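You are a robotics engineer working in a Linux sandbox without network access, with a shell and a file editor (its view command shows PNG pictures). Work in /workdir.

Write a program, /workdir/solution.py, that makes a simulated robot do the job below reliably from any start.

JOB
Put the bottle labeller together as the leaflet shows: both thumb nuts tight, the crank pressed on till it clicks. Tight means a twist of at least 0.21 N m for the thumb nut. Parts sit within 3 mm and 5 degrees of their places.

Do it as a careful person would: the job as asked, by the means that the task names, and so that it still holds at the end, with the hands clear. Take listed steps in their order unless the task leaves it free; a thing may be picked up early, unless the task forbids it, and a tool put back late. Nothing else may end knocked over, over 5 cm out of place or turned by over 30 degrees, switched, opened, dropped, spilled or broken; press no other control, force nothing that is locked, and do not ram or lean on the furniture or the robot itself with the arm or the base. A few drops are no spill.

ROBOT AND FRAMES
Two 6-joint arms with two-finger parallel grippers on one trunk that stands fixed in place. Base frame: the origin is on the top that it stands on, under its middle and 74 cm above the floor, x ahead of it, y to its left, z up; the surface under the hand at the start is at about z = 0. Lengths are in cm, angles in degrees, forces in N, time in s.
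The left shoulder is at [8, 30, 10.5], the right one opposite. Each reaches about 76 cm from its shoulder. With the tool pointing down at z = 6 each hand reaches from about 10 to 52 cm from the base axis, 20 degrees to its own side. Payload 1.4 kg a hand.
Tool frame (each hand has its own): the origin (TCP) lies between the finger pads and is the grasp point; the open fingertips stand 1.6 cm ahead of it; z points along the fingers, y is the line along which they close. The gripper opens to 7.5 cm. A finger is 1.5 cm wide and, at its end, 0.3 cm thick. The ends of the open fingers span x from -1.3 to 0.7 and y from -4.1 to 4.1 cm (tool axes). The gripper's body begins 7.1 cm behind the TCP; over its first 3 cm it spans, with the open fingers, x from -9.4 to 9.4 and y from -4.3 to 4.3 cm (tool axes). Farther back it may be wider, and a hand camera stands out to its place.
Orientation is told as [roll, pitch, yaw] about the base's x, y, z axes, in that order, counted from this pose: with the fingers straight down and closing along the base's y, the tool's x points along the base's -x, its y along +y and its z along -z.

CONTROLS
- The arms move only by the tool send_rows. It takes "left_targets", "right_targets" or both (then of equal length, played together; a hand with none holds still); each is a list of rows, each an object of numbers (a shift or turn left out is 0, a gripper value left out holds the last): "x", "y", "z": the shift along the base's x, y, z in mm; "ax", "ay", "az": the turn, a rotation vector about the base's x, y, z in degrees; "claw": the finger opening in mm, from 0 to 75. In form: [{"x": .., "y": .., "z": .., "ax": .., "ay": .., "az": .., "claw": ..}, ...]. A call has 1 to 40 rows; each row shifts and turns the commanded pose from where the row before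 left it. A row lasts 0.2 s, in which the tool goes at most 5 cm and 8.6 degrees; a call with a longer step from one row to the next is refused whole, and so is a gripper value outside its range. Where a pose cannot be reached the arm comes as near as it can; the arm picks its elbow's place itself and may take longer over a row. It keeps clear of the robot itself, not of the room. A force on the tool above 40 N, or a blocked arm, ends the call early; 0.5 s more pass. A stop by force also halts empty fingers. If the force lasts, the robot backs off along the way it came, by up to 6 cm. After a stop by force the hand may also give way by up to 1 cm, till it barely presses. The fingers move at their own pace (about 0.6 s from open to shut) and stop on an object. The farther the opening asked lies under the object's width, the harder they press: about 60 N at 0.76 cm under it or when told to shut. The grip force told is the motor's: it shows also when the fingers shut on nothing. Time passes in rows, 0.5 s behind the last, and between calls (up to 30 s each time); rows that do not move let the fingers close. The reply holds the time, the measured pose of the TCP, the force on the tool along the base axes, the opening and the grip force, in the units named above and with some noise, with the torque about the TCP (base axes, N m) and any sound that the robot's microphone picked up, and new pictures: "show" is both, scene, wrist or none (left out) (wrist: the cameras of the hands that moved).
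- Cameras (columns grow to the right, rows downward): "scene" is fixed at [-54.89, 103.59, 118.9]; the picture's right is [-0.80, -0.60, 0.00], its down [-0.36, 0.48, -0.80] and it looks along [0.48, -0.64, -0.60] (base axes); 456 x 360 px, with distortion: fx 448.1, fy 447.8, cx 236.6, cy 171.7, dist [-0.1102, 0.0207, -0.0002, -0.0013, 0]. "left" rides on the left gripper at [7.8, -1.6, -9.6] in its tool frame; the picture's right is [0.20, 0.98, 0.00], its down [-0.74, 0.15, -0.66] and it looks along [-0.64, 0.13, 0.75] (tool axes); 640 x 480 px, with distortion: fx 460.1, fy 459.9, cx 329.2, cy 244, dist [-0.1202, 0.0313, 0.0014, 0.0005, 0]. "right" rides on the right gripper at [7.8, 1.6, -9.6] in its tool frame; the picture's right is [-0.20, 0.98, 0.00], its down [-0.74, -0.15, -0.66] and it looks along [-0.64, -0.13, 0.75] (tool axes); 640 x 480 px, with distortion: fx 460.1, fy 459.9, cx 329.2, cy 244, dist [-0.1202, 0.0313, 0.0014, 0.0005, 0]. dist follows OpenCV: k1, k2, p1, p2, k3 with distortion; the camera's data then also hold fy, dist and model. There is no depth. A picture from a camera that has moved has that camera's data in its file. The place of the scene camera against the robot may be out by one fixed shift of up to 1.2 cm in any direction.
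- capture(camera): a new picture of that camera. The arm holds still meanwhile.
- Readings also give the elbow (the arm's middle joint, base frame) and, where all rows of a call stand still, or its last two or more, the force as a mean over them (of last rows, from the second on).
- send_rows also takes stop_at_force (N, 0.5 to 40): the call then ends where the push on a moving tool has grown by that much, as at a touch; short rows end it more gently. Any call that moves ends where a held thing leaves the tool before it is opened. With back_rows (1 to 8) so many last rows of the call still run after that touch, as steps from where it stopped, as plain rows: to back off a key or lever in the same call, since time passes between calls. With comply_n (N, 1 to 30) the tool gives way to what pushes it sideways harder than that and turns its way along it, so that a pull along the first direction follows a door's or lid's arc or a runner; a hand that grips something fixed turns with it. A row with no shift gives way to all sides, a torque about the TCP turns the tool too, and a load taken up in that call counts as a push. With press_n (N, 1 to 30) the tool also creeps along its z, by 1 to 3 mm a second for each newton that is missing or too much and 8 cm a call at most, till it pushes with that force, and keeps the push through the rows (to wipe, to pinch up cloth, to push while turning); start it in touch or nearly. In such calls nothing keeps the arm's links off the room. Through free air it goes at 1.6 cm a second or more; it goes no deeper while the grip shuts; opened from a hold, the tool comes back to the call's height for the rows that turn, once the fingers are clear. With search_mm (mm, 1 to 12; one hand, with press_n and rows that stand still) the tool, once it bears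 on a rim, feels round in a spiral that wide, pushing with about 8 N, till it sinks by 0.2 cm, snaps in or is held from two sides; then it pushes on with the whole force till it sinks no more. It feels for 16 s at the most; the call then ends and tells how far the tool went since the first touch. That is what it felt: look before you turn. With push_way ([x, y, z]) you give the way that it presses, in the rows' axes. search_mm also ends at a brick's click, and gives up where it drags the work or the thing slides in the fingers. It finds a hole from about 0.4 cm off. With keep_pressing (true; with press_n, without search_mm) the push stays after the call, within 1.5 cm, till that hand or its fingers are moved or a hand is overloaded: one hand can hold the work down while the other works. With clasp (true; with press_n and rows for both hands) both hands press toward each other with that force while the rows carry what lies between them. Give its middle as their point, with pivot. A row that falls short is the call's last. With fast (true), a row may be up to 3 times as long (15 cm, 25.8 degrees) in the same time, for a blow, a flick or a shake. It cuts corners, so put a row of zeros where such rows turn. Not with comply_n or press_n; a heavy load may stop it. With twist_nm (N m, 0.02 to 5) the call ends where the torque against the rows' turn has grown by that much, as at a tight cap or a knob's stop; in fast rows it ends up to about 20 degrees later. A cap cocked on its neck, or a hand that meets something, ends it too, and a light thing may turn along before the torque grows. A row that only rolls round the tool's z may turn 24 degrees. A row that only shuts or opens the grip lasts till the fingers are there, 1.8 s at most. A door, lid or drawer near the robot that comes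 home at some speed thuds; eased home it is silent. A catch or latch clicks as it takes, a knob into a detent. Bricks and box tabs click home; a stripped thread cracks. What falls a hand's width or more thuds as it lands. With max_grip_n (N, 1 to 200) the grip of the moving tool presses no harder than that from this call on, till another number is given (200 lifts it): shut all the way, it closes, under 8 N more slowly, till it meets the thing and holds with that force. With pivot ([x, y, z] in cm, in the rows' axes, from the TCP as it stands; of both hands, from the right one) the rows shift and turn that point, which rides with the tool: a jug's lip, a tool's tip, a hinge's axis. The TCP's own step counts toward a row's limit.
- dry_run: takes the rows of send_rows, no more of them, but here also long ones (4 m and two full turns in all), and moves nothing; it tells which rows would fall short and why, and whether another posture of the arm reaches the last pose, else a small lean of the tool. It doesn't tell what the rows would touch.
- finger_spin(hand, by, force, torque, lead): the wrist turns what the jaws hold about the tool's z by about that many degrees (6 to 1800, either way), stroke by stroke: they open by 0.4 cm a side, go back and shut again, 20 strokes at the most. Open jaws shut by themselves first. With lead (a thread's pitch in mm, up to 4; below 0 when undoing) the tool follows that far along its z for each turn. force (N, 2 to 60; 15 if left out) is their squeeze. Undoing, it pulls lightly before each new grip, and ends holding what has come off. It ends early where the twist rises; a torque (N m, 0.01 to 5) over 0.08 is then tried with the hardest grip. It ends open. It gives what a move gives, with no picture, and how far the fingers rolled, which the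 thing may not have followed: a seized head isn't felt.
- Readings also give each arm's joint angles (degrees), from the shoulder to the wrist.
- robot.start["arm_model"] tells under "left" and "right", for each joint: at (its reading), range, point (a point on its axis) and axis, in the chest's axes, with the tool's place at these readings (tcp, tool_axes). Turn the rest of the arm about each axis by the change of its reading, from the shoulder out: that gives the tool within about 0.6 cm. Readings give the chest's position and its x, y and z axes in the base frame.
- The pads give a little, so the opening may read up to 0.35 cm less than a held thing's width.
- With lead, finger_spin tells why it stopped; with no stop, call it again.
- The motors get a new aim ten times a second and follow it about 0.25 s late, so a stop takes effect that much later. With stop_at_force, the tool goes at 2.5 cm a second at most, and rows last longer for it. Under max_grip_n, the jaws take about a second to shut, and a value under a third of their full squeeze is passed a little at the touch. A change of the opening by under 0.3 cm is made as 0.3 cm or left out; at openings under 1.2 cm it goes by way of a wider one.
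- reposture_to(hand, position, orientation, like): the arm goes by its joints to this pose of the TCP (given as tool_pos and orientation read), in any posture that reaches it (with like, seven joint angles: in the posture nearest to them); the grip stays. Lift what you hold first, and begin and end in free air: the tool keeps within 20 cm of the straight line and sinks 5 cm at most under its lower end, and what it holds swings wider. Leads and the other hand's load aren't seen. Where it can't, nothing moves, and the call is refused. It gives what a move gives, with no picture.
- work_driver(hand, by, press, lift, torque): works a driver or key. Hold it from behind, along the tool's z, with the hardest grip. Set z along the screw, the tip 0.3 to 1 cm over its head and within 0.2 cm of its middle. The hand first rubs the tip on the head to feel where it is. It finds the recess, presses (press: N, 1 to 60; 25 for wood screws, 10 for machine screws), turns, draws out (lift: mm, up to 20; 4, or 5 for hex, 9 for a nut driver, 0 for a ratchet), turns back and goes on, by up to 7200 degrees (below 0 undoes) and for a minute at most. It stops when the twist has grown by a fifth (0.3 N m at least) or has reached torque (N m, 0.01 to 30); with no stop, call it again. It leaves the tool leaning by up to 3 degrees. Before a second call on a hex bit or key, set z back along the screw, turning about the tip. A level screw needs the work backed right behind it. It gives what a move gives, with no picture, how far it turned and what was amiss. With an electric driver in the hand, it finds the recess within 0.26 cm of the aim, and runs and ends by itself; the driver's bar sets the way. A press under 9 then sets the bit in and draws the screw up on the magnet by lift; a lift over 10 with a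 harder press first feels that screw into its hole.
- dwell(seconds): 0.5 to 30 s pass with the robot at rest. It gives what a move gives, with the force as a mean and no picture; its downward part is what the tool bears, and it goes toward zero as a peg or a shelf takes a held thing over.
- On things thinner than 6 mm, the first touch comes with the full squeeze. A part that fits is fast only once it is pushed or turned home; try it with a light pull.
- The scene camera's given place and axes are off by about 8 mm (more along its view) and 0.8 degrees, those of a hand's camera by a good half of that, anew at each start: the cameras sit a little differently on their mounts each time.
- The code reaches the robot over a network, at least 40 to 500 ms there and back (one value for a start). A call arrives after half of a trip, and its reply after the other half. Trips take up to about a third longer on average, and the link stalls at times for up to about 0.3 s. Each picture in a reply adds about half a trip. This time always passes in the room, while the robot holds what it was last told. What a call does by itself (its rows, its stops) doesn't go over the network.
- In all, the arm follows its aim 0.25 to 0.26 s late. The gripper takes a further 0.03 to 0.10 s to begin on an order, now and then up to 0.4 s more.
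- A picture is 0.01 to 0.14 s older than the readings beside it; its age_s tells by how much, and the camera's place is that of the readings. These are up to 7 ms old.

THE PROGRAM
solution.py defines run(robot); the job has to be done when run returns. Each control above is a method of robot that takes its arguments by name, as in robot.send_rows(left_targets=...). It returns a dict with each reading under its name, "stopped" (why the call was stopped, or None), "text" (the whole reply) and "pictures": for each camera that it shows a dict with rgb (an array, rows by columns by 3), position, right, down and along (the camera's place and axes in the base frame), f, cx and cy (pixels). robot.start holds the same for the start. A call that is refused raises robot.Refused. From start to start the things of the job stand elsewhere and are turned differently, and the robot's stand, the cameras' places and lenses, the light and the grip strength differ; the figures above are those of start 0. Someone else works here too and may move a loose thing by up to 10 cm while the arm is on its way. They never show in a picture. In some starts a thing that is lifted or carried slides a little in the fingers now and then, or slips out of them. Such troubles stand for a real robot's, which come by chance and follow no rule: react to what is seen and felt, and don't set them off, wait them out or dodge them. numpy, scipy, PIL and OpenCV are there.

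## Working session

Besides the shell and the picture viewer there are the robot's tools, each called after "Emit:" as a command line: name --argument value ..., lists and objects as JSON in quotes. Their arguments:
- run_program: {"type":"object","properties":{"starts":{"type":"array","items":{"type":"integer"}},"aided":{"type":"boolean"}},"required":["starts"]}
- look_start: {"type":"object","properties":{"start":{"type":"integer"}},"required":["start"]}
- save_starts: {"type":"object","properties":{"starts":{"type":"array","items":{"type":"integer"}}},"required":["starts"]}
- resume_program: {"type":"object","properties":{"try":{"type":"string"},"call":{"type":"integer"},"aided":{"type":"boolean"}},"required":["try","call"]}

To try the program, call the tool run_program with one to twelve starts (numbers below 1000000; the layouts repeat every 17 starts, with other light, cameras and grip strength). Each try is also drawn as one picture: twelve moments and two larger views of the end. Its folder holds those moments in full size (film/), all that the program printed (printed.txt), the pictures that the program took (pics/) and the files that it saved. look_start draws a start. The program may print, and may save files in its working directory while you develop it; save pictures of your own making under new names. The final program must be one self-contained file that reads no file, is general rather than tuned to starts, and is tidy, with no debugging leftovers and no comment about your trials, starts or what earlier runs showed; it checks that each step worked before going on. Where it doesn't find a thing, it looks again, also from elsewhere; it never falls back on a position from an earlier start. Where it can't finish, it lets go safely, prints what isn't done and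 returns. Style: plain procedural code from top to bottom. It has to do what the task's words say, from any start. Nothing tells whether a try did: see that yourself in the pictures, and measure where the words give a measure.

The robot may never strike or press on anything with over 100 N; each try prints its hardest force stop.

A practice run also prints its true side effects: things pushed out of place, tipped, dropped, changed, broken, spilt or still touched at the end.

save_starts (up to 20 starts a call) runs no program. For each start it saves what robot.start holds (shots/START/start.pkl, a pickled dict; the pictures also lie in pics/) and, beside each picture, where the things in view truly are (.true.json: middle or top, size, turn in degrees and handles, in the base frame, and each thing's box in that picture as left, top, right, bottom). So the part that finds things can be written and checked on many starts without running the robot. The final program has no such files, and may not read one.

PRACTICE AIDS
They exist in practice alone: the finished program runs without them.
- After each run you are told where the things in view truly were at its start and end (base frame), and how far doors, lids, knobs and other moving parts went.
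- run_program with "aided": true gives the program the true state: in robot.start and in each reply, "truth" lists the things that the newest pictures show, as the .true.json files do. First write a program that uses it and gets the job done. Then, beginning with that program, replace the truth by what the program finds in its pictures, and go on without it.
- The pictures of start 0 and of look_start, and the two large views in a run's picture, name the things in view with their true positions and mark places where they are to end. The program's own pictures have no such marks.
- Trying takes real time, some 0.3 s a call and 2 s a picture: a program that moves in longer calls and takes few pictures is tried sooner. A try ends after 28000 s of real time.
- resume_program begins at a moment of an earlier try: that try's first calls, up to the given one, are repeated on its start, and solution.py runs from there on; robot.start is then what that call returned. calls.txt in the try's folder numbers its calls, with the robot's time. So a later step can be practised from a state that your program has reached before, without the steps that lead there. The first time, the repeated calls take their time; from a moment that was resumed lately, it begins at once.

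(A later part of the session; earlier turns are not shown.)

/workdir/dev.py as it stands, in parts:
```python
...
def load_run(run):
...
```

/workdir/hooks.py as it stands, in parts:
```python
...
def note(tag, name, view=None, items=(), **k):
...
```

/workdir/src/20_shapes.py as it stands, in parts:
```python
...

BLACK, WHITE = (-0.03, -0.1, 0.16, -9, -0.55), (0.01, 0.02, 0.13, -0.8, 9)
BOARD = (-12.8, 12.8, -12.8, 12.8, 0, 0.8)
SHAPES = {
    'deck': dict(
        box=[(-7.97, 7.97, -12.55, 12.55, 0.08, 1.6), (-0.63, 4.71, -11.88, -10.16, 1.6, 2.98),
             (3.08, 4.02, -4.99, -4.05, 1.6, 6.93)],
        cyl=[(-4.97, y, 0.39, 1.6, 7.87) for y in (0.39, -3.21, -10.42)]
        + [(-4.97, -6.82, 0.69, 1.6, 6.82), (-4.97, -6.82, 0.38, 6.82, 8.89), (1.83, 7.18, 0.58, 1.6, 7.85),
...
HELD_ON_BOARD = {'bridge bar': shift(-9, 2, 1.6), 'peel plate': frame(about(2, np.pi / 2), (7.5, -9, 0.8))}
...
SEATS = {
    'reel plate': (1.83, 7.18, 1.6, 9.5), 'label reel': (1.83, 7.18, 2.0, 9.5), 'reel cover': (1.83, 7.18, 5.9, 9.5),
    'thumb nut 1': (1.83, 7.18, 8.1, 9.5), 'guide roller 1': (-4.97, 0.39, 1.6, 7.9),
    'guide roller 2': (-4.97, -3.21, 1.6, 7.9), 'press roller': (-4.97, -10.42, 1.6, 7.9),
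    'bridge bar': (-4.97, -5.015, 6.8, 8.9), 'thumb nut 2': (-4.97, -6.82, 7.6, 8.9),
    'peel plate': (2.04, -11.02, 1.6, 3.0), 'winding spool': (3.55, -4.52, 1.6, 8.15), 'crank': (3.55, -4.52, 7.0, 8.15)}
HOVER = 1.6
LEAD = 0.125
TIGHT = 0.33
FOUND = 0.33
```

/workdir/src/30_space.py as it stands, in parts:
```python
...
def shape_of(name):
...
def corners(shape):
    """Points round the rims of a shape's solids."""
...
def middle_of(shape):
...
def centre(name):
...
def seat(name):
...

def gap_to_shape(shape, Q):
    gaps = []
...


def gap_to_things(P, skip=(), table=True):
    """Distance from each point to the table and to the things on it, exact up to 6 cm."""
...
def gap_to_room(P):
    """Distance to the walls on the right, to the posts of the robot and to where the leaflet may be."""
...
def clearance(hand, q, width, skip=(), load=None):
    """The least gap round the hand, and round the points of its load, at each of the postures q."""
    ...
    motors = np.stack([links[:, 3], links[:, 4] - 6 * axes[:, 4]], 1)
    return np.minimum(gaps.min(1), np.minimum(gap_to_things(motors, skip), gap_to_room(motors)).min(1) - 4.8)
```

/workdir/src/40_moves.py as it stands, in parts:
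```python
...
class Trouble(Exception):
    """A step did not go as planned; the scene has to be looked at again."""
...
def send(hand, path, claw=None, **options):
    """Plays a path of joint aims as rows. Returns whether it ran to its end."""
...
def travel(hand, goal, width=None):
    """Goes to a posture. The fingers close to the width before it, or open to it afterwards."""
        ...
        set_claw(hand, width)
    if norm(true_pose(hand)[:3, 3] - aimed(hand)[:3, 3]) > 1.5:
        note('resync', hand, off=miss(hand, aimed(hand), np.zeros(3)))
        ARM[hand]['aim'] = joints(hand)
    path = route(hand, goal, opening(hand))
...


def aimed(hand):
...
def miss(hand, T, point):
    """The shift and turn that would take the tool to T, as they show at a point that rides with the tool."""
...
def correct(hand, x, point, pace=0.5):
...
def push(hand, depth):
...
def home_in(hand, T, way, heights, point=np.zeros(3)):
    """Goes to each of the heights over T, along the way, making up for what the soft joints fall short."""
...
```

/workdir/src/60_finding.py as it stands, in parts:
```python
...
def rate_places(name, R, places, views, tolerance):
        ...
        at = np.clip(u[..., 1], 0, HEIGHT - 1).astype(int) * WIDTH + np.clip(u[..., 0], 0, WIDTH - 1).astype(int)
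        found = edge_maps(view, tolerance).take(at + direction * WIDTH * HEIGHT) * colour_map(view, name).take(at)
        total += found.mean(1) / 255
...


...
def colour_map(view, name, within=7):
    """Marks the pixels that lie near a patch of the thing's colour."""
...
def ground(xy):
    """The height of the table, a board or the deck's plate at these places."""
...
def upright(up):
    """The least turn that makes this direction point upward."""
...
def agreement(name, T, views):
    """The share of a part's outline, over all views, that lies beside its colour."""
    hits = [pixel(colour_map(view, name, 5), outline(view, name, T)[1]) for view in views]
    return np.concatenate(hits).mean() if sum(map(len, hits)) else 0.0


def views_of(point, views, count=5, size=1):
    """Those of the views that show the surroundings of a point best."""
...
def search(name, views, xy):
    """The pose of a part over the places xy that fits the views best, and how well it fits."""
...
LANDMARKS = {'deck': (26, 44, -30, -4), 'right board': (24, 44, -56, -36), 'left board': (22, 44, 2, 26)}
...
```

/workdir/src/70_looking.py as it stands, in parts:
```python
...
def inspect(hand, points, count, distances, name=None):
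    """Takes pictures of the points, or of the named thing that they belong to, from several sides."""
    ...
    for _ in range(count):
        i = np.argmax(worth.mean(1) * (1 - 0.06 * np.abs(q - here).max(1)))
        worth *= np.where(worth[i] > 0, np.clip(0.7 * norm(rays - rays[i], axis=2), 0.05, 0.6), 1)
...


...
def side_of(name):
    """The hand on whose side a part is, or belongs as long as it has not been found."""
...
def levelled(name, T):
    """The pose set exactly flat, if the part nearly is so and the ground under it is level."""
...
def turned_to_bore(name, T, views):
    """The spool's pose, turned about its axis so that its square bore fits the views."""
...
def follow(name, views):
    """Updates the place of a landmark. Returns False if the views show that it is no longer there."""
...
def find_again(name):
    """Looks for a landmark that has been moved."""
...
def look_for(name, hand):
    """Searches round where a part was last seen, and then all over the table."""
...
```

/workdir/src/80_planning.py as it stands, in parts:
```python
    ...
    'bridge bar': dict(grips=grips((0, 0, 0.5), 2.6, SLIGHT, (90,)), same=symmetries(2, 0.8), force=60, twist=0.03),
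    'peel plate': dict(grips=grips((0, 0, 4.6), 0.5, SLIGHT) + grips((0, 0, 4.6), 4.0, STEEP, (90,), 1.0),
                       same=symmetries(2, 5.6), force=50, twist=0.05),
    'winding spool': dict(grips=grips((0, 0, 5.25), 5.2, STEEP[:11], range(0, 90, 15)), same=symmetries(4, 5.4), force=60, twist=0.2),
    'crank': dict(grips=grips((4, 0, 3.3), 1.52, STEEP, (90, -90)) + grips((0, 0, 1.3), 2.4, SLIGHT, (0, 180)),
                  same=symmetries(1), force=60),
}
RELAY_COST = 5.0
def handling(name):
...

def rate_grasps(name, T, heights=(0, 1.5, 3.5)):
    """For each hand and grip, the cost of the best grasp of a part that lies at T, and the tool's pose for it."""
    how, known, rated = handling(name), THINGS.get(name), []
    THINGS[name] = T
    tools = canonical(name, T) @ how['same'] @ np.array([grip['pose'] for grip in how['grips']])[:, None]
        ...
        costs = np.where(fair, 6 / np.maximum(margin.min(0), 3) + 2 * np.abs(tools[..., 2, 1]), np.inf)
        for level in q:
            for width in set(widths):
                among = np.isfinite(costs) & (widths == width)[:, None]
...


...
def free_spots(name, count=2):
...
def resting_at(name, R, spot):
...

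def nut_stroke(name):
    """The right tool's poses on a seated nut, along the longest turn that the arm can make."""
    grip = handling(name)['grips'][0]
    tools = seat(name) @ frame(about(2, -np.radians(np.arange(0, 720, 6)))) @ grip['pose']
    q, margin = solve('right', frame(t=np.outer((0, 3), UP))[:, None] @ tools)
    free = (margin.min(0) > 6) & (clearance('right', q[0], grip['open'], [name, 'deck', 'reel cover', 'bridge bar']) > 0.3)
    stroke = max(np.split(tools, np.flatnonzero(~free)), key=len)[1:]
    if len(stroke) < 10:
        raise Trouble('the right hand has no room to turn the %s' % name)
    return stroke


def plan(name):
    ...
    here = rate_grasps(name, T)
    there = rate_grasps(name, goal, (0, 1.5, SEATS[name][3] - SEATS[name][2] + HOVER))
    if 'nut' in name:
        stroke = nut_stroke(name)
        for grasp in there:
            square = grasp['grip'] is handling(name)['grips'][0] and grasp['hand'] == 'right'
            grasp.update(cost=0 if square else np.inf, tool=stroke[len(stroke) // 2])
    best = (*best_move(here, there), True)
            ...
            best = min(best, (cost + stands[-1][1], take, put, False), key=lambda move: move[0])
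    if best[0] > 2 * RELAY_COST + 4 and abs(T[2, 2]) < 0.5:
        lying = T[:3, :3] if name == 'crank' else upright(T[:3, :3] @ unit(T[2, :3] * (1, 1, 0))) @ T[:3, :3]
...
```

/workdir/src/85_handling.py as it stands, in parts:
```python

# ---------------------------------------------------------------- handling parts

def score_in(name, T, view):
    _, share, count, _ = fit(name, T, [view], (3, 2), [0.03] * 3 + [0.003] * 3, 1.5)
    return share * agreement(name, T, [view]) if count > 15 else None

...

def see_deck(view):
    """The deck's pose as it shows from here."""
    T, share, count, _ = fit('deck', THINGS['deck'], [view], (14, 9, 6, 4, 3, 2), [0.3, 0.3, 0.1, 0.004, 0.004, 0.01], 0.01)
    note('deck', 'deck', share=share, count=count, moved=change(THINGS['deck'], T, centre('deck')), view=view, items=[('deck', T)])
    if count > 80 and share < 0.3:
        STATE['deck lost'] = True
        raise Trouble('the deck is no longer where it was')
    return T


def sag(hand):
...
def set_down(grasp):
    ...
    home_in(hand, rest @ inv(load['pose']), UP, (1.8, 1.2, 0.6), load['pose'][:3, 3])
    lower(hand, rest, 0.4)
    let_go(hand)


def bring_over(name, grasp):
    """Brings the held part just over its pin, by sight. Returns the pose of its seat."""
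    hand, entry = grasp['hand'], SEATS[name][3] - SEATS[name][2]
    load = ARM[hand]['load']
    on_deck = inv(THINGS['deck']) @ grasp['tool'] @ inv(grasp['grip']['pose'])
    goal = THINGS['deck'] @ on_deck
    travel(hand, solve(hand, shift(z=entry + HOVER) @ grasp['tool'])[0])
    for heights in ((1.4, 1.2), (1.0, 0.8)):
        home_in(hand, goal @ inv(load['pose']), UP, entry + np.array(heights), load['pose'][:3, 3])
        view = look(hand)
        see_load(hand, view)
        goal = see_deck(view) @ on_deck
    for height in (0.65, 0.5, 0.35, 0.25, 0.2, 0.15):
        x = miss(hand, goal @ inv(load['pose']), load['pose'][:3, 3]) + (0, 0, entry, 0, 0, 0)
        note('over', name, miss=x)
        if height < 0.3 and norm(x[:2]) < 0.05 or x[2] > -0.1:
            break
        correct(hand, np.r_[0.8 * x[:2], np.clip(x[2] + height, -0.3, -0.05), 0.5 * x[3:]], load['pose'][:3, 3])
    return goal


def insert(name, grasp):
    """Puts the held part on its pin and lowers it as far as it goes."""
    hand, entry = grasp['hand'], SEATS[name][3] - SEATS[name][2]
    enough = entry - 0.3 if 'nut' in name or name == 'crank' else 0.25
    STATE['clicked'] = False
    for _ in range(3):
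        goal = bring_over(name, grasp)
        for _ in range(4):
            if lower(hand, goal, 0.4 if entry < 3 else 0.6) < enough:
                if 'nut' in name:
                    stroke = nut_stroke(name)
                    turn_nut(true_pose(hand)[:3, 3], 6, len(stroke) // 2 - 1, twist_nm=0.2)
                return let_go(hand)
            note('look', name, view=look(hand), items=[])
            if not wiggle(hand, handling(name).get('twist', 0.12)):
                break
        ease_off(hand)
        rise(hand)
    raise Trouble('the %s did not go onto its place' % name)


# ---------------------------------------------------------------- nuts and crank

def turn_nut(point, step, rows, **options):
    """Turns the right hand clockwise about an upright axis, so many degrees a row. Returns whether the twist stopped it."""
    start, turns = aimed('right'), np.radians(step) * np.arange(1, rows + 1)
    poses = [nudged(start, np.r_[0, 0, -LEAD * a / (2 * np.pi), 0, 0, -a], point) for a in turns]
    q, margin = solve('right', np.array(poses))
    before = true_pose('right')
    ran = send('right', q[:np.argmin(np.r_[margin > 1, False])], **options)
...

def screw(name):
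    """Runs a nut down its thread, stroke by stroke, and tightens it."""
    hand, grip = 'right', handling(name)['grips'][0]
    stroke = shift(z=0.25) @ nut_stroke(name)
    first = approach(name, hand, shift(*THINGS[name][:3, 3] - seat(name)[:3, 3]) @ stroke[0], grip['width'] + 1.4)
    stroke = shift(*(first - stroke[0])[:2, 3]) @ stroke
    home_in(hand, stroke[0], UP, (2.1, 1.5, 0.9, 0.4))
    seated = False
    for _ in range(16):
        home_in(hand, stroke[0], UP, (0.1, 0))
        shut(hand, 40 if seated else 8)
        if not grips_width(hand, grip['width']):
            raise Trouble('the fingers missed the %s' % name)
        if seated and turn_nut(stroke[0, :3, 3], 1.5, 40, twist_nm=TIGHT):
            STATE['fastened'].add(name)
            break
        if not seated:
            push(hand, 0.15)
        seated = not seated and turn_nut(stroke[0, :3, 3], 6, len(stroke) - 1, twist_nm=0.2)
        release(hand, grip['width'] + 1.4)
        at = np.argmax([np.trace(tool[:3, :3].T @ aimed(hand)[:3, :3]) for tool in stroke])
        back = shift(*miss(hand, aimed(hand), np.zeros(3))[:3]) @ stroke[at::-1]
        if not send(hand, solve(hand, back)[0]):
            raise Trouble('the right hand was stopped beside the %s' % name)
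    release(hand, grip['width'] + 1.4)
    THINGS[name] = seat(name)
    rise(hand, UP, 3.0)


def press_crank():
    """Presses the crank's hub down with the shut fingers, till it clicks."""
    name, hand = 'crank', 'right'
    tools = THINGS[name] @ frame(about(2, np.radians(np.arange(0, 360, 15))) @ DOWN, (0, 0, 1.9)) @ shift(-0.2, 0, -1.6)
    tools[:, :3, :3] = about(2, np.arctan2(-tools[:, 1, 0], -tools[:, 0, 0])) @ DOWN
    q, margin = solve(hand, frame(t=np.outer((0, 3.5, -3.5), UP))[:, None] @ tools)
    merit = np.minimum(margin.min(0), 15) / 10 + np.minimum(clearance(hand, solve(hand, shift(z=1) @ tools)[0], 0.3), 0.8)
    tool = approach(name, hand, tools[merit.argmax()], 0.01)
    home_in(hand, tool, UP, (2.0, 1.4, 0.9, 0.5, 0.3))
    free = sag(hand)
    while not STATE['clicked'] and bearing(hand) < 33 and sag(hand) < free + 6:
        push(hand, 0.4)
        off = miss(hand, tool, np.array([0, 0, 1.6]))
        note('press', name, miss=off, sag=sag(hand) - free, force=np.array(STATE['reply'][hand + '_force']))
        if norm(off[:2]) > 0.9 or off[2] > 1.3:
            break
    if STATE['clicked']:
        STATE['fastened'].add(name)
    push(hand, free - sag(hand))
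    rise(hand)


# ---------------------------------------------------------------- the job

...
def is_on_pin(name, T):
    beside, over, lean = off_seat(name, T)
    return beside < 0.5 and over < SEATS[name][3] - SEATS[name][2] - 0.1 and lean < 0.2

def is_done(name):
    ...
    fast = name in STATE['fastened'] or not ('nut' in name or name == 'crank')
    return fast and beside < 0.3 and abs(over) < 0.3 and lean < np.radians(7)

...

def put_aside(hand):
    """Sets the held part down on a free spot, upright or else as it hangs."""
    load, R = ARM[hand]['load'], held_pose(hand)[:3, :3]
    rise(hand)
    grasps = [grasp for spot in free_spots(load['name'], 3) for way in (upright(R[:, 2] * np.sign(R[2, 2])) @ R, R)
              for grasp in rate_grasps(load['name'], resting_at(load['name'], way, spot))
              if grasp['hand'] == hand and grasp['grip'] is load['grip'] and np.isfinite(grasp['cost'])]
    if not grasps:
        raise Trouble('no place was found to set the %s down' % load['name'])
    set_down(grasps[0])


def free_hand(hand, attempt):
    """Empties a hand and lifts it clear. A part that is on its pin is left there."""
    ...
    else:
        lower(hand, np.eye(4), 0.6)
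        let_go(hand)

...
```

```bash
cd /workdir && rm -rf src_v2 && cp -r src src_v2 && python - <<'EOF'
import re
def sub(f,a,b,n=1):
    s=open(f).read(); assert s.count(a)>=1,(f,a); open(f,'w').write(s.replace(a,b) if n==0 else s.replace(a,b,n))
def func(f,name,new):
    s=open(f).read(); m=re.search(r'^def %s\(.*?(?=\n\n\n|\Z)'%name,s,re.S|re.M); assert m,(f,name)
    open(f,'w').write(s[:m.start()]+new.strip('\n')+s[m.end():]+('' if s[m.end():].endswith('\n') else '\n'))
sub('src/20_shapes.py',"BLACK, WHITE = (-0.03, -0.1, 0.16, -9, -0.55)","BLACK, WHITE = (0.0, -0.04, 0.19, -9, -0.55)")
sub('src/20_shapes.py',"TIGHT = 0.33","TIGHT = 0.31")
sub('src/30_space.py',"""    return np.minimum(gaps.min(1), np.minimum(gap_to_things(motors, skip), gap_to_room(motors)).min(1) - 4.8)""",
"""    to_motors = np.minimum(gap_to_things(motors, skip), gap_to_room(motors)).min(1) - 4.8
    to_axis = 0.4 * (norm((links[:, 4] - links[:, 0])[:, :2], axis=1) - 7)
    return np.min([gaps.min(1), to_motors, to_axis], 0)""")
sub('src/40_moves.py',"""    if norm(true_pose(hand)[:3, 3] - aimed(hand)[:3, 3]) > 1.5:
        note('resync', hand, off=miss(hand, aimed(hand), np.zeros(3)))
""","""    lag = miss(hand, aimed(hand), np.zeros(3))
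    if norm(lag[:3]) > 1.5 or norm(lag[3:]) > 0.08:
        note('resync', hand, off=lag)
""")
sub('src/60_finding.py',"colour_map(view, name, 5)","colour_map(view, name)")
func('src/60_finding.py','refine','''
def refine(name, T, views, spread=(1, 1, 0.5, 0.3, 0.3, 0.3), slack=2.5):
    """Fits a part to the views that show it. Returns its pose and how well it fits."""
    views = views_of(apply(T, middle_of(shape_of(name))), views)
    T, share, count, _ = fit(name, T, views, (12, 8, 5, 3, 2, 2), spread, slack)
    return T, share * agreement(name, T, views) * count / (count + 15) if count else 0.0
''')
sub('src/70_looking.py',"(1 - 0.06 * np.abs(q - here).max(1))","(1 - 0.08 * np.abs(q - here).max(1))")
func('src/70_looking.py','locate','''
def deck_in(view):
    """The deck's pose as it shows in one view, which tells little about depth; the share and number of edges found."""
    return fit('deck', THINGS['deck'], [view], (14, 9, 6, 4, 3, 2), [0.3, 0.3, 0.04, 0.004, 0.004, 0.004], 0.01,
               view['T'][:3, :3])[:3]


def aligned(view):
    """The view with its camera put right by the deck, if enough of that shows."""
    T, share, count = deck_in(view)
    mend = THINGS['deck'] @ inv(T) if share > 0.35 and count > 80 else np.eye(4)
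    return dict(view, T=mend @ view['T'], tool=mend @ view['tool'])


def refine_on_pin(name, views):
    """Fits a part as one that can only slide along its pin and turn about it."""
    R, middle = (inv(seat(name)) @ THINGS[name])[:3, :3], middle_of(shape_of(name)) * UP
    R, views = upright(R[:, 2] * np.sign(R[2, 2])) @ R, [aligned(view) for view in views]
    starts = [seat(name) @ frame(R, middle - R @ middle + height * UP)
              for height in (0, 0.4, 0.8, max(1.2, off_seat(name, THINGS[name])[1]))]
    return max((refine(name, T, views, (0.03, 0.03, 0.1, 0.005, 0.005, 0.1), 1.5) for T in starts),
               key=lambda found: found[1])


def locate(name, hand):
    """Looks closely at a part, and searches for it if it is not where it was."""
    for _ in range(3):
        if name not in THINGS:
            look_for(name, hand)
            hand = side_of(name)
        views = inspect(hand, apply(THINGS[name], corners(shape_of(name))), 3, (16, 24), name)
        moved = [landmark for landmark in LANDMARKS if not follow(landmark, views)]
        for landmark in moved:
            find_again(landmark)
        T, score = refine(name, THINGS[name], views)
        T = levelled(name, T)
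        if off_seat(name, THINGS[name])[0] < 1.5:
            pinned, pinned_score = refine_on_pin(name, views)
            note('pinned', name, free=score, score=pinned_score, off=np.array(off_seat(name, T)))
            if pinned_score > 0.75 * score:
                T, score = pinned, pinned_score
        note('locate', name, score=score, moved=change(THINGS[name], T, centre(name)), view=views[0], items=[(name, T)])
        if score > FOUND:
            THINGS[name] = turned_to_bore(name, T, views)
            return
        if not moved:
            STATE['last seen'][name] = centre(name)
            del THINGS[name]
    raise Trouble('the %s could not be seen clearly' % name)
''')
sub('src/30_space.py','''def gap_to_shape(''','''def entry_of(name):
    """How far over its seat a part is as it enters."""
    return SEATS[name][3] - SEATS[name][2]


def off_seat(name, T):
    """How far a part's axis is beside and over where it belongs, and by what angle the part is out."""
    T, middle = inv(seat(name)) @ T, middle_of(shape_of(name)) * UP
    off, tilt = apply(T, middle) - middle, T[2, 2] if 'roller' in name or name in EITHER_WAY_UP else max(T[2, 2], 0)
    return norm(off[:2]), off[2], norm(turn_of(T[:3, :3])) if name == 'crank' else np.arccos(min(1, abs(tilt)))


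def gap_to_shape(''')
sub('src/30_space.py',"""    off, tilt = apply(T, middle) - middle, T[2, 2] if 'roller' in name or name in EITHER_WAY_UP else max(T[2, 2], 0)
    return norm(off[:2]), off[2], norm(turn_of(T[:3, :3])) if name == 'crank' else np.arccos(min(1, abs(tilt)))
""","""    off, tilt = apply(T, middle) - middle, np.abs((T @ handling(name)['same'])[:, 2, 2].max().clip(0, 1))
    return norm(off[:2]), off[2], norm(turn_of(T[:3, :3])) if name == 'crank' else np.arccos(tilt)
""")
sub('src/30_space.py',"np.abs((T @ handling(name)['same'])[:, 2, 2].max().clip(0, 1))","(T @ handling(name)['same'])[:, 2, 2].max().clip(-1, 1)")

P='src/80_planning.py'
func(P,'grips','''
PADS = (((0, 0, 0.8), 0), ((0.2, 0, 1.2), 1.2))
TIPS = (((0.45, 0, 1.38), 2.5), ((-0.25, 0, 1.25), 2.5))


def grips(point, width, tilts, yaws=(0,), rolls=(0,), pads=PADS, cost=0.0):
    found = []
    for pad, extra in pads:
        for roll, yaw, tilt in np.radians([(roll, yaw, tilt) for roll in rolls for yaw in yaws for tilt in tilts]):
            pose = frame(about(0, roll) @ about(2, yaw) @ about(1, tilt) @ DOWN, point) @ shift(*-np.array(pad))
            found.append(dict(pose=pose, width=width, open=min(7.5, width + 1.8), cost=cost + extra + 1.2 * abs(tilt)))
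    return found
''')
sub(P,"""grips=grips((0, 0, 4.6), 0.5, SLIGHT) + grips((0, 0, 4.6), 4.0, STEEP, (90,), 1.0),
""","""grips=grips((0, 0, 4.6), 0.5, SLIGHT) + grips((0, 0, 4.6), 4.0, STEEP, (90,), cost=1.0)
                       + grips((0, 0.1, 4.6), 4.0, STEEP, (90, -90), pads=TIPS),
""")
sub(P,"""grips((4, 0, 3.3), 1.52, STEEP, (90, -90)) + grips((0, 0, 1.3), 2.4, SLIGHT, (0, 180)),
""","""grips((4, 0, 3.3), 1.52, STEEP, (90, -90)) + grips((0, 0, 1.3), 2.4, SLIGHT, (0, 180))
                  + grips((0, 0, 0.95), 1.9, SLIGHT, (0, 180), (90, -90)),
""")
sub(P,'''def rate_grasps(name, T, heights=(0, 1.5, 3.5)):
    """For each hand and grip, the cost of the best grasp of a part that lies at T, and the tool's pose for it."""
    how, known, rated = handling(name), THINGS.get(name), []
''','''def view_cost(name, eyes):
    """How badly the place where a part enters shows from these eyes: too flat, too steep or behind something."""
    mouth = apply(seat(name), entry_of(name) * UP)
    rays = unit(eyes - mouth)
    rise = np.degrees(np.arcsin(rays[:, 2]))
    gaps = gap_to_things(mouth + np.arange(2, 9)[:, None, None] * rays, [name]).min(0)
    return np.maximum(35 - rise, 0) / 12 + np.maximum(rise - 62, 0) / 12 + np.clip(1.2 - gaps, 0, 1.5)


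def rate_grasps(name, T, seated=False):
    """For each hand and grip, the cost of the best grasp of a part that lies at T, and the tool's pose for it."""
    how, known, rated = handling(name), THINGS.get(name), []
    heights = (0, 1.5, entry_of(name) + HOVER if seated else 3.5)
''')
sub(P,'''        for level in q:
''','''        if seated:
            costs[fair] += view_cost(name, (poses[-1] @ ARM[hand]['mount'])[fair][:, :3, 3])
        for level in q:
''')
sub(P,"rise = np.degrees(np.arcsin(rays[:, 2]))","slope = np.degrees(np.arcsin(rays[:, 2]))")
sub(P,"np.maximum(35 - rise, 0) / 12 + np.maximum(rise - 62, 0) / 12","np.maximum(35 - slope, 0) / 12 + np.maximum(slope - 62, 0) / 12")
func(P,'nut_stroke','''
def nut_stroke(name):
    """The right tool's poses on a seated nut along the longest turn that the arm can make, and where to come in."""
    grip = handling(name)['grips'][0]
    tools = seat(name) @ frame(about(2, -np.radians(np.arange(0, 720, 6)))) @ grip['pose']
    q, margin = solve('right', frame(t=np.outer((0, 1.2, 4), UP))[:, None] @ tools)
    gaps = clearance('right', q[0], grip['open'], [name, 'deck', 'reel cover', 'bridge bar'])
    run = max(np.split(np.arange(120), np.flatnonzero((margin[:2].min(0) < 3.5) | (gaps < 0.3))), key=len)[1:]
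    if len(run) < 12:
        raise Trouble('the right hand has no room to turn the %s' % name)
    return tools[run], np.argmax(np.minimum(margin[2, run[:-8]], 9) - 0.02 * np.arange(len(run) - 8))
''')
sub(P,"there = rate_grasps(name, goal, (0, 1.5, SEATS[name][3] - SEATS[name][2] + HOVER))","there = rate_grasps(name, goal, seated=True)")
sub(P,"        stroke = nut_stroke(name)\n","        stroke, way_in = nut_stroke(name)\n")
sub(P,"tool=stroke[len(stroke) // 2]","tool=stroke[way_in]")
sub(P,"if best[0] > 2 * RELAY_COST + 4 and abs(T[2, 2]) < 0.5:","if best[0] > (2 if stands else 1) * RELAY_COST + 4 and abs(T[2, 2]) < 0.5:")

H='src/85_handling.py'
func(H,'see_deck','''
def see_deck(view):
    """The deck's pose as it shows from here."""
    T, share, count = deck_in(view)
    note('deck', 'deck', share=share, count=count, moved=change(THINGS['deck'], T, centre('deck')), view=view, items=[('deck', T)])
    if count > 120 and share < 0.22:
        STATE['deck lost'] = True
        raise Trouble('the deck is no longer where it was')
    return T if share > 0.3 else THINGS['deck']
''')
func(H,'lower','''
def lower(hand, T, free, top=np.inf):
    """Lowers the held part towards the pose T till it bears on something. Returns how high over T it is then.

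    Free is the arm's sag with nothing under the part. The steps grow once the part is below the height top.
    """
    while not (sag(hand) > free + 0.4 and bearing(hand) > 3.5 or sag(hand) > free + 1.3 or height_over(hand, T) < -0.6):
        if height_over(hand, T) < 0.1 and (bearing(hand) > 2 or sag(hand) > free + 0.8):
            break
        push(hand, 0.6 if bearing(hand) < 2 and 0.6 < height_over(hand, T) < top - 0.3 else 0.3)
        note('lower', '', height=height_over(hand, T), sag=sag(hand) - free, miss=miss(hand, T @ inv(ARM[hand]['load']['pose']), ARM[hand]['load']['pose'][:3, 3]), force=np.array(STATE['reply'][hand + '_force']))
    return height_over(hand, T)
''')
func(H,'wiggle','''
def wiggle(hand, radius, twist):
    """Rubs the held part round in a circle on what it bears on, and twists it to and fro."""
    start, before, point = aimed(hand), true_pose(hand), ARM[hand]['load']['pose'][:3, 3]
    a = np.linspace(0, 2 * np.pi, 15)
    moves = np.c_[radius * np.cos(a), radius * np.sin(a), 0 * a, 0 * a, 0 * a, twist * np.sin(2 * a)]
    q, margin = solve(hand, np.array([nudged(start, x, apply(start, point)) for x in moves] + [start]))
    if margin.min() < -1.5 or not send(hand, q):
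        raise Trouble('the %s hand was stopped' % hand)
    went = change(before, true_pose(hand), apply(before, point))
    note('wiggle', '', radius=radius, went=went, force=np.array(STATE['reply'][hand + '_force']))
    if went[2] < -0.15:
        correct(hand, went * (1, 1, 0, 0, 0, 1), point)
''')
sub(H,"    lower(hand, rest, 0.4)\n","    lower(hand, rest, sag(hand))\n")
sub(H,"        lower(hand, np.eye(4), 0.6)\n","        lower(hand, np.eye(4), sag(hand))\n")
func(H,'bring_over','''
def bring_over(name, grasp):
    """Brings the held part over its pin. Returns the pose of its seat as it shows, and the line of sight to the pin."""
    hand, entry = grasp['hand'], entry_of(name)
    load = ARM[hand]['load']
    on_deck = inv(THINGS['deck']) @ grasp['tool'] @ inv(grasp['grip']['pose'])
    goal = THINGS['deck'] @ on_deck
    travel(hand, solve(hand, shift(z=entry + HOVER) @ grasp['tool'])[0])
    for heights in ((1.4, 1.2), (1.0, 0.8)):
        home_in(hand, goal @ inv(load['pose']), UP, entry + np.array(heights), load['pose'][:3, 3])
        view = look(hand)
        see_load(hand, view)
        goal = see_deck(view) @ on_deck
    return goal, apply(seat(name), entry * UP) - view['T'][:3, 3]


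def line_up(hand, T):
    """Brings the held part just over the pose T, and exactly in line with it."""
    load = ARM[hand]['load']
    for _ in range(8):
        if height_over(hand, T) < 0.45:
            push(hand, -0.4)
    for height in (0.65, 0.5, 0.35, 0.25, 0.2, 0.15):
        x = miss(hand, T @ inv(load['pose']), load['pose'][:3, 3])
        note('over', '', miss=x)
        if height < 0.3 and norm(x[:2]) < 0.05 or x[2] > -0.1:
            break
        correct(hand, np.r_[0.8 * x[:2], np.clip(x[2] + height, -0.3, -0.05), 0.5 * x[3:]], load['pose'][:3, 3])


def work_down(name, hand, goal, top, enough):
    """Lowers the held part from over the height top, wiggling it where it sticks. Returns its first and last height."""
    line_up(hand, shift(z=top) @ goal)
    free = sag(hand)
    first = height = lower(hand, goal, free, top)
    for count, radius in enumerate((0.25, 0.3, 0.45, 0.6, 0.45)):
        if height < enough or count and height > top - 0.35:
            break
        wiggle(hand, radius, handling(name).get('twist', 0.12) * (1 + 0.25 * count))
        height = lower(hand, goal, free, top)
    return first, height
''')
func(H,'insert','''
def insert(name, grasp):
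    """Puts the held part on its pin and lowers it as far as it goes.

    Sight tells least along its own line, so a part that lands on the rim is tried farther along that line
    first: the height at which it landed tells which way.
    """
    hand, entry = grasp['hand'], entry_of(name)
    enough = entry - 0.3 if 'nut' in name or name == 'crank' else 0.25
    STATE['clicked'] = False
    for spacing in np.array([1, 1.5, 0.7]) * handling(name).get('hop', 0.18):
        goal, sight_line = bring_over(name, grasp)
        along = unit(sight_line * (1, 1, 0))
        first, height = work_down(name, hand, goal, entry, enough)
        lead = np.clip((first - entry) * (sight_line @ along) / sight_line[2], -0.3, 0.3)
        for ahead, aside in HOPS:
            if height < max(enough, entry - 0.6):
                break
            hop = (lead + spacing * ahead) * along + spacing * aside * np.cross(UP, along)
            note('hop', name, lead=lead, hop=hop, height=height - entry)
            height = work_down(name, hand, shift(*hop) @ goal, max(first, entry), enough)[1]
        if height < enough:
            if 'nut' in name:
                start_nut(name)
            return let_go(hand)
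        ease_off(hand)
        rise(hand)
    raise Trouble('the %s did not go onto its place' % name)
''')
sub(H,"# ---------------------------------------------------------------- handling parts\n","# ---------------------------------------------------------------- handling parts\n\nHOPS = ((0, 0), (-1, 0), (1, 0), (0, 1), (0, -1), (-2, 0), (2, 0))\n\n")
sub(P,"force=50, twist=0.05),","force=50, twist=0.04, hop=0.11),")
func(H,'turn_nut','''
def turn_along(poses, **options):
    """Turns the right hand through these poses. Returns whether the twist stopped it."""
    q, margin = solve('right', poses)
    before = true_pose('right')
    ran = margin.min() > -1.5 and send('right', q, **options)
    note('turn', '', ran=ran, went=change(before, true_pose('right'), before[:3, 3]), moment=np.array(STATE['reply']['right_moment']), force=np.array(STATE['reply']['right_force']), width=opening('right'))
    if not ran and 'torque' not in (STATE['reply']['stopped'] or ''):
        raise Trouble('the right hand was stopped at a nut')
    return not ran


def twisted(T, degrees):
    """The pose turned clockwise about its own upright, for each of the angles."""
    return frame(about(2, -np.radians(degrees)) @ T[:3, :3], T[:3, 3])


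def twist():
    return STATE['reply']['right_moment'][2]


def start_nut(name):
    """Gives the nut in the fingers a first turn onto its thread."""
    stroke, way_in = nut_stroke(name)
    turn_along(twisted(aimed('right'), 6 * np.arange(1, min(len(stroke) - way_in - 1, 9))), twist_nm=0.2)
    ease_off('right')
    load = ARM['right']['load']
    THINGS[name], ARM['right']['load'] = held_pose('right'), None
    release('right', load['grip']['open'])
    turn_to(stroke, way_in)


def turn_to(stroke, goal):
    """Turns the open right hand, where it is, to one of the stroke's directions."""
    at = np.argmax([np.trace(tool[:3, :3].T @ aimed('right')[:3, :3]) for tool in stroke])
    way = np.linspace(at, goal, abs(goal - at) + 1).astype(int)
    turn_along(shift(*aimed('right')[:3, 3] - stroke[at, :3, 3]) @ stroke[way])


def tighten(idle):
    """Turns the gripped nut on, a degree at a time. Returns whether its twist has grown enough over the idle one."""
    for _ in range(36):
        turn_along(twisted(aimed('right'), np.array([1.0, 1.0, 1.0])))
        if twist() > idle + TIGHT:
            return True
    return False
''')
func(H,'screw','''
def screw(name):
    """Runs a nut down its thread, stroke by stroke, and tightens it."""
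    hand, grip = 'right', handling(name)['grips'][0]
    (stroke, way_in), over = nut_stroke(name), np.clip(off_seat(name, THINGS[name])[1], 0, 0.9)
    tool = approach(name, hand, shift(z=over) @ stroke[way_in], grip['width'] + 1.4)
    stroke = shift(*(tool - stroke[way_in])[:2, 3], 0.1) @ stroke
    home_in(hand, stroke[way_in], UP, over + np.array([2.1, 1.5, 0.9, 0.4, 0.2]))
    idle, seated, turns = [0.08], False, (len(stroke) - 1) / 60
    for count in range(int(10 / turns)):
        turn_to(stroke, 0)
        home_in(hand, stroke[0], UP, max(over - LEAD * turns * count, 0) + np.array([0.05, 0]))
        shut(hand, 40 if seated else 12)
        if not grips_width(hand, grip['width']):
            raise Trouble('the fingers missed the %s' % name)
        if seated and tighten(np.median(idle)):
            print('The %s is tight at %.2f N m.' % (name, twist() - np.median(idle)))
            STATE['fastened'].add(name)
            break
        if not seated:
            push(hand, 0.15)
        seated = not seated and turn_along(shift(*aimed(hand)[:3, 3] - stroke[0, :3, 3]) @ stroke[1:], twist_nm=0.2)
        if not seated:
            idle.append(twist())
        release(hand, grip['width'] + 1.4)
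    release(hand, grip['width'] + 1.4)
    turn_to(stroke, way_in)
    THINGS[name] = seat(name)
    rise(hand, UP, 3.0)
''')
sub(H,"""            if 'nut' in name:
                start_nut(name)
            return let_go(hand)
""","""            if 'nut' in name:
                turn_along(twisted(aimed(hand), 6 * np.arange(1, 8)), twist_nm=0.2)
            return let_go(hand)
""")
s=open(H).read(); s=re.sub(r'def start_nut\(.*?\n\n\n','',s,1,re.S); s=re.sub(r'def off_seat\(.*?\n\n\n','',s,1,re.S); open(H,'w').write(s)
func(H,'press_crank','''
def press_crank():
    """Presses the crank's hub down with the shut fingers, till it clicks."""
    name, hand = 'crank', 'right'
    tools = frame(about(2, np.radians(np.arange(0, 360, 15))) @ DOWN, apply(THINGS[name], 1.9 * UP)) @ shift(-0.2, 0, -1.6)
    q, margin = solve(hand, frame(t=np.outer((1, 3.5, -3.5), UP))[:, None] @ tools)
    merit = np.minimum(margin.min(0), 15) / 10 + np.minimum(clearance(hand, q[0], 0.3), 0.8)
    tool = approach(name, hand, tools[merit.argmax()], 0.01)
    home_in(hand, tool, UP, (2.0, 1.4, 0.9, 0.5, 0.3))
    free = sag(hand)
    while not STATE['clicked'] and bearing(hand) < 34 and sag(hand) < free + 6:
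        aside = 0.04 * np.array(STATE['reply'][hand + '_force'][:2]) * (bearing(hand) > 6)
        correct(hand, np.r_[aside, -0.35, 0, 0, 0], np.zeros(3), 0.3)
        off = miss(hand, tool, 1.6 * UP)
        note('press', name, miss=off, sag=sag(hand) - free, force=np.array(STATE['reply'][hand + '_force']))
        if norm(off[:2]) > 0.9 or off[2] > 1.5:
            break
    if STATE['clicked']:
        STATE['fastened'].add(name)
    while sag(hand) > free + 0.5:
        correct(hand, 0.5 * miss(hand, aimed(hand), np.zeros(3)) * (-1, -1, -1, 0, 0, 0) + (0, 0, 0.3, 0, 0, 0), np.zeros(3))
    rise(hand)
''')
sub(H,"over < SEATS[name][3] - SEATS[name][2] - 0.1 and lean < 0.2","over < entry_of(name) - 0.1 and lean < 0.2")
sub(H,"abs(over) < 0.3 and lean < np.radians(7)","abs(over) < 0.27 and lean < np.radians(4.5)")
func(H,'put_aside','''
def put_aside(hand):
    """Sets the held part down on a free spot, upright or else as it hangs."""
    load, R = ARM[hand]['load'], held_pose(hand)[:3, :3]
    rise(hand)
    for way in (upright(R[:, 2] * np.sign(R[2, 2])) @ R, R):
        grasps = [grasp for spot in free_spots(load['name']) for yaw in np.radians([0, -60, 60])
                  for grasp in rate_grasps(load['name'], resting_at(load['name'], about(2, yaw) @ way, spot))
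                  if grasp['hand'] == hand and grasp['grip'] is load['grip'] and np.isfinite(grasp['cost'])]
        if grasps:
            return set_down(min(grasps, key=lambda grasp: grasp['cost']))
    raise Trouble('no place was found to set the %s down' % load['name'])
''')
EOF
./build.sh; cat t17.py
```

```text
1873 solution.py
from dev import *
import time,sys
def show(m):
    c,a,b,fin=m; g=a['grip']; R=g['pose'][:3,:3]
    f=lambda x:'(%.1f tilt %.0f at %s)'%(x['cost'],np.degrees(np.arccos(-x['tool'][2,2])),x['tool'][:3,3].round())
    return '%.1f %s gc%.1f %s %s %s'%(c,a['hand'],g['cost'],f(a),f(b),'SEAT' if fin else 'relay')
if __name__=='__main__':
  for run in sys.argv[1:]:
    L,V=calibrated(run); THINGS.update(pickle.load(open(f'runs/{run}/things.pkl','rb'))); STATE['wall']=-60
    for n in SEATS:
        for k in range(3):
            t0=time.time()
            try: m=plan(n)
            except Trouble as e: print(e); break
            print(n.ljust(15),'%.1fs'%(time.time()-t0),show(m))
            if m[3]: break
            THINGS[n]=m[2]['tool']@inv(m[2]['grip']['pose'])
        THINGS[n]=seat(n)<stdin>:358: DeprecationWarning: 'count' is passed as positional argument
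```

```bash
cd /workdir && cat > t28.py <<'EOF'
from dev import *
import json,glob,sys,time
from t17 import show
def layout(s):
    T={}
    for f in glob.glob(f'shots/{s}/pics/*.true.json'):
        for t in json.load(open(f))['things']: T[(t['name'],tuple(t['centre']))]=t
    return list(T.values())
def setup(s,D):
    L=layout(s); THINGS.clear()
    for t in L:
        y=np.radians((t['yaw']+45)%90-45); c=t['centre']
        if t['name']=='labeller deck': THINGS['deck']=frame(about(2,y),(c[0],c[1],0))
        if t['name']=='parts board': THINGS['right board' if c[1]<-20 else 'left board']=frame(about(2,y),(c[0],c[1],0))
    if 'right board' in THINGS: THINGS['holders']=THINGS['right board']
    THINGS['leaflet']=D['things']['leaflet']
    return {t['name']:t for t in L}
def chain(n):
    out=[]
    for k in range(3):
        try: m=plan(n)
        except Trouble as e: out.append('FAIL'); break
        out.append('%s%.1f(%.0f>%.0f)'%('S' if m[3] else 'r',m[0],*[np.degrees(np.arccos(-.9999*x['tool'][2,2])) for x in m[1:3]])+('e%.0f'%np.degrees(np.arcsin(unit((m[2]['tool']@ARM[m[2]['hand']]['mount'])[:3,3]-seat(n)[:3,3])[2])) if m[3] else ''))
        if m[3]: break
        THINGS[n]=m[2]['tool']@inv(m[2]['grip']['pose'])
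    return ' '.join(out)
if __name__=='__main__':
  D=load_run('011_start1'); rng=np.random.default_rng(int(sys.argv[1]))
  for h in ARM: ARM[h]['load']=None
  for s in range(int(sys.argv[1]),17,2):
    L=setup(s,D); row=[str(s),str(THINGS['deck'][:2,3].round())]
    if 'holders' not in THINGS: print(s,'no board'); continue
    for n in SEATS:
        if 'nut' in n:
            st,i=nut_stroke(n); row.append('%d deg m%.0f'%(6*len(st),solve('right',shift(z=3.2)@st[i])[1]))
        if n=='peel plate':
            THINGS[n]=THINGS['holders']@HELD_ON_BOARD[n]; row.append('peel '+chain(n))
            THINGS[n]=resting_at(n,about(2,rng.uniform(0,7))@upright((0,1,0)),np.array([20.,-10,0])); row.append('flat '+chain(n))
        if n=='crank':
          for k in range(2):
            c=np.array(L['crank']['centre'],float); c[2]=ground(c[None,:2])[0]
            for _ in range(50):
                T=resting_at(n,about(2,rng.uniform(0,7))@upright((0.1,rng.choice([-1,1]),0)),c)
                THINGS.pop(n,None)
                if gap_to_things(apply(T,corners(SHAPES[n])),['right board'],False).min()>0.2: break
            THINGS[n]=T; row.append('crank '+chain(n))
        THINGS[n]=seat(n)
    print(' | '.join(row),flush=True)
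EOF
export OMP_NUM_THREADS=1 OPENBLAS_NUM_THREADS=1; time (python t28.py 0 > /tmp/a.txt 2>&1 & python t28.py 1 > /tmp/b.txt 2>&1; wait); cat /tmp/a.txt /tmp/b.txt
```

```text
0 | [ 34. -15.] | 240 deg m10 | 246 deg m12 | peel S1.0(24>24)e43 | flat r19.9(15>15) S7.3(38>52)e77 | crank FAIL | crank S8.0(38>52)e68
2 | [ 34. -15.] | 240 deg m10 | 246 deg m12 | peel S0.9(24>24)e43 | flat S8.0(38>52)e77 | crank FAIL | crank FAIL
4 | [ 34. -15.] | 240 deg m10 | 246 deg m12 | peel S0.9(24>24)e43 | flat S8.0(38>52)e77 | crank FAIL | crank FAIL
Traceback (most recent call last):
  File "/workdir/t28.py", line 31, in <module>
    L=setup(s,D); row=[str(s),str(THINGS['deck'][:2,3].round())]
                                  ~~~~~~^^^^^^^^
KeyError: 'deck'
Traceback (most recent call last):
  File "/workdir/t28.py", line 31, in <module>
    L=setup(s,D); row=[str(s),str(THINGS['deck'][:2,3].round())]
                                  ~~~~~~^^^^^^^^
KeyError: 'deck'
real	0m4.955s
user	0m5.211s
sys	0m0.276s
```

```bash
cd /workdir && cat > t29.py <<'EOF'
from t28 import *
for s in range(17):
    print(s,[(t['name'][:5],t['centre'][:2],t['yaw']) for t in layout(s) if t['name'] in('labeller deck','parts board')])
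D=load_run('011_start1'); n='crank'
for h in ARM: ARM[h]['load']=None
def desc(g):
    R=g['pose'][:3,:3]; return 'z%s x%s pad%s'%(R[:,2].round(2),R[:,0].round(2),g['pose'][:3,3].round(1))
here=rate_grasps(n,THINGS[n]); there=rate_grasps(n,seat(n),True)
print(THINGS[n])
for a,b in zip(here,there):
    if np.isfinite(b['cost']) or np.isfinite(a['cost']): print(a['hand'],desc(a['grip']),'here %.1f there %.1f'%(a['cost'],b['cost']))
print(chain(n))
EOF
python t29.py
```

```text
0 [('parts', [32.7, -45.3], -87.0), ('parts', [34.5, 14.9], -92.0), ('label', [34.5, -15.0], -90.0)]
1 [('parts', [34.7, 16.9], -81.0), ('parts', [33.9, -45.1], -84.0)]
2 [('parts', [32.1, -44.7], -91.0), ('parts', [32.9, 16.7], -97.0), ('label', [34.5, -15.0], -90.0)]
3 [('parts', [34.5, -44.0], -90.0), ('parts', [34.0, 14.2], -87.0), ('label', [34.5, -15.0], -90.0)]
4 [('label', [34.5, -15.0], -90.0), ('parts', [34.2, -44.2], -91.0), ('parts', [33.7, 13.5], -93.0)]
5 [('label', [34.5, -20.0], -90.0), ('parts', [34.5, 9.0], -90.0), ('parts', [31.9, -50.3], -86.0), ('parts', [45.3, 15.0], -90.0)]
6 [('parts', [33.0, 15.2], -93.0), ('parts', [32.4, -45.0], -82.0)]
7 [('parts', [33.2, 17.0], -90.0), ('parts', [32.3, -44.3], -87.0), ('label', [34.5, -15.0], -90.0)]
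8 [('label', [34.5, -15.0], -90.0), ('parts', [34.5, 15.2], -83.0), ('parts', [34.5, -44.0], -90.0)]
9 [('parts', [34.5, -44.0], -90.0), ('parts', [33.4, 12.6], -92.0), ('label', [34.5, -15.0], -90.0)]
10 [('parts', [34.5, 14.0], -90.0), ('parts', [34.5, -44.0], -90.0), ('label', [34.5, -15.0], -90.0)]
11 [('parts', [31.5, -47.6], -88.0), ('parts', [29.6, 8.1], -90.0), ('label', [34.5, -20.0], -90.0)]
12 [('parts', [36.2, 14.8], -88.0), ('parts', [35.2, -43.2], -88.0), ('label', [34.5, -15.0], -90.0)]
13 [('parts', [32.6, -50.1], -86.0), ('parts', [34.7, 8.4], -91.0)]
14 [('parts', [31.7, 16.5], -105.0), ('parts', [34.7, -44.2], -89.0)]
15 [('parts', [35.1, -43.4], -94.0), ('parts', [28.7, 12.0], -90.0), ('label', [34.5, -15.0], -90.0)]
16 [('parts', [35.5, 15.4], -93.0), ('parts', [34.3, -45.1], -90.0), ('label', [34.5, -15.0], -90.0)]
[[ -0.65   0.05   0.76  37.29]
 [ -0.75   0.07  -0.65 -40.84]
 [ -0.09  -1.    -0.     2.05]
 [  0.     0.     0.     1.  ]]
right z[ 0.  0. -1.] x[-0. -1.  0.] pad[4.  0.  4.1] here inf there 1.1
right z[ 0.    0.26 -0.97] x[-0.   -0.97 -0.26] pad[ 4.  -0.2  4.1] here inf there 0.7
right z[ 0.    0.5  -0.87] x[-0.   -0.87 -0.5 ] pad[ 4.  -0.4  4. ] here inf there 0.6
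right z[ 0.    0.67 -0.74] x[-0.   -0.74 -0.67] pad[ 4.  -0.5  3.9] here inf there 1.0
right z[ 0.    0.79 -0.62] x[-0.   -0.62 -0.79] pad[ 4.  -0.6  3.8] here inf there 1.7
right z[ 0.    0.88 -0.47] x[-0.   -0.47 -0.88] pad[ 4.  -0.7  3.7] here inf there 2.4
right z[ 0.  0. -1.] x[-0.  1.  0.] pad[4.  0.  4.1] here inf there 0.7
right z[-0.    0.26 -0.97] x[-0.    0.97  0.26] pad[ 4.  -0.2  4.1] here inf there 0.8
right z[-0.    0.5  -0.87] x[-0.    0.87  0.5 ] pad[ 4.  -0.4  4. ] here inf there 1.2
right z[-0.    0.67 -0.74] x[-0.    0.74  0.67] pad[ 4.  -0.5  3.9] here inf there 1.2
right z[-0.    0.79 -0.62] x[-0.    0.62  0.79] pad[ 4.  -0.6  3.8] here inf there 1.1
right z[-0.    0.88 -0.47] x[-0.    0.47  0.88] pad[ 4.  -0.7  3.7] here inf there 3.3
right z[ 0.  0. -1.] x[-0. -1.  0.] pad[4.  0.2 4.5] here inf there 1.2
right z[ 0.    0.26 -0.97] x[-0.   -0.97 -0.26] pad[ 4.  -0.1  4.5] here inf there 0.6
right z[ 0.    0.5  -0.87] x[-0.   -0.87 -0.5 ] pad[ 4.  -0.4  4.4] here inf there 0.4
right z[ 0.    0.67 -0.74] x[-0.   -0.74 -0.67] pad[ 4.  -0.7  4.3] here inf there 0.7
right z[ 0.    0.79 -0.62] x[-0.   -0.62 -0.79] pad[ 4.  -0.8  4.2] here inf there 1.4
right z[ 0.    0.88 -0.47] x[-0.   -0.47 -0.88] pad[ 4. -1.  4.] here inf there 2.2
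right z[ 0.  0. -1.] x[-0.  1.  0.] pad[ 4.  -0.2  4.5] here inf there 0.7
right z[-0.    0.26 -0.97] x[-0.    0.97  0.26] pad[ 4.  -0.5  4.4] here inf there 0.8
right z[-0.    0.5  -0.87] x[-0.    0.87  0.5 ] pad[ 4.  -0.8  4.2] here inf there 1.2
right z[-0.    0.67 -0.74] x[-0.    0.74  0.67] pad[ 4.  -1.   4.1] here inf there 1.2
right z[-0.    0.79 -0.62] x[-0.    0.62  0.79] pad[ 4.  -1.1  3.9] here inf there 1.0
right z[-0.    0.88 -0.47] x[-0.    0.47  0.88] pad[ 4.  -1.2  3.7] here inf there 0.9
right z[ 0.  0. -1.] x[-1.  0.  0.] pad[0.  0.  2.1] here inf there 0.7
right z[ 0.21  0.   -0.98] x[-0.98  0.   -0.21] pad[-0.2  0.   2.1] here inf there 0.6
right z[ 0.41  0.   -0.91] x[-0.91  0.   -0.41] pad[-0.3  0.   2. ] here inf there 0.6
right z[ 0.59  0.   -0.81] x[-0.81  0.   -0.59] pad[-0.5  0.   1.9] here inf there 1.3
right z[ 0.  0. -1.] x[-1.  0.  0.] pad[0.2 0.  2.5] here inf there 0.6
right z[ 0.21  0.   -0.98] x[-0.98  0.   -0.21] pad[-0.1  0.   2.5] here inf there 0.3
right z[ 0.41  0.   -0.91] x[-0.91  0.   -0.41] pad[-0.3  0.   2.5] here inf there 0.2
right z[ 0.59  0.   -0.81] x[-0.81  0.   -0.59] pad[-0.5  0.   2.4] here inf there 0.7
right z[ 0.  1. -0.] x[-1.  0.  0.] pad[ 0.  -0.8  1. ] here 0.7 there inf
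right z[ 0.21  0.98 -0.  ] x[-0.98  0.21 -0.  ] pad[-0.2 -0.8  1. ] here 0.8 there inf
right z[-0.21  0.98 -0.  ] x[-0.98 -0.21  0.  ] pad[ 0.2 -0.8  1. ] here 0.7 there inf
right z[ 0.41  0.91 -0.  ] x[-0.91  0.41 -0.  ] pad[-0.3 -0.7  1. ] here 1.4 there inf
right z[ 0.  1. -0.] x[ 1. -0. -0.] pad[ 0.  -0.8  1. ] here 0.6 there inf
right z[-0.21  0.98 -0.  ] x[ 0.98  0.21 -0.  ] pad[ 0.2 -0.8  1. ] here 0.8 there inf
right z[ 0.21  0.98 -0.  ] x[ 0.98 -0.21 -0.  ] pad[-0.2 -0.8  1. ] here 0.7 there inf
right z[-0.41  0.91 -0.  ] x[ 0.91  0.41 -0.  ] pad[ 0.3 -0.7  1. ] here 0.9 there inf
right z[ 0.41  0.91 -0.  ] x[ 0.91 -0.41 -0.  ] pad[-0.3 -0.7  1. ] here 0.8 there inf
right z[-0.59  0.81  0.  ] x[ 0.81  0.59 -0.  ] pad[ 0.5 -0.6  1. ] here 0.9 there inf
right z[ 0.59  0.81 -0.  ] x[ 0.81 -0.59 -0.  ] pad[-0.5 -0.6  1. ] here 1.1 there inf
right z[ 0.  1. -0.] x[-1.  0.  0.] pad[ 0.2 -1.2  1. ] here 0.3 there inf
right z[ 0.21  0.98 -0.  ] x[-0.98  0.21 -0.  ] pad[-0.1 -1.2  1. ] here 0.4 there inf
right z[-0.21  0.98 -0.  ] x[-0.98 -0.21  0.  ] pad[ 0.4 -1.1  1. ] here 0.4 there inf
right z[ 0.41  0.91 -0.  ] x[-0.91  0.41 -0.  ] pad[-0.3 -1.2  1. ] here 0.8 there inf
right z[ 0.  1. -0.] x[ 1. -0. -0.] pad[-0.2 -1.2  1. ] here 0.2 there inf
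right z[-0.21  0.98 -0.  ] x[ 0.98  0.21 -0.  ] pad[ 0.1 -1.2  1. ] here 0.2 there inf
right z[ 0.21  0.98 -0.  ] x[ 0.98 -0.21 -0.  ] pad[-0.4 -1.1  1. ] here 0.3 there inf
right z[-0.41  0.91 -0.  ] x[ 0.91  0.41 -0.  ] pad[ 0.3 -1.2  1. ] here 0.3 there inf
right z[ 0.41  0.91 -0.  ] x[ 0.91 -0.41 -0.  ] pad[-0.7 -1.   1. ] here 0.5 there inf
right z[-0.59  0.81  0.  ] x[ 0.81  0.59 -0.  ] pad[ 0.5 -1.1  1. ] here 0.3 there inf
right z[ 0.59  0.81 -0.  ] x[ 0.81 -0.59 -0.  ] pad[-0.9 -0.9  1. ] here 1.0 there inf
r11.4(5>5) S5.1(29>62)e63
```

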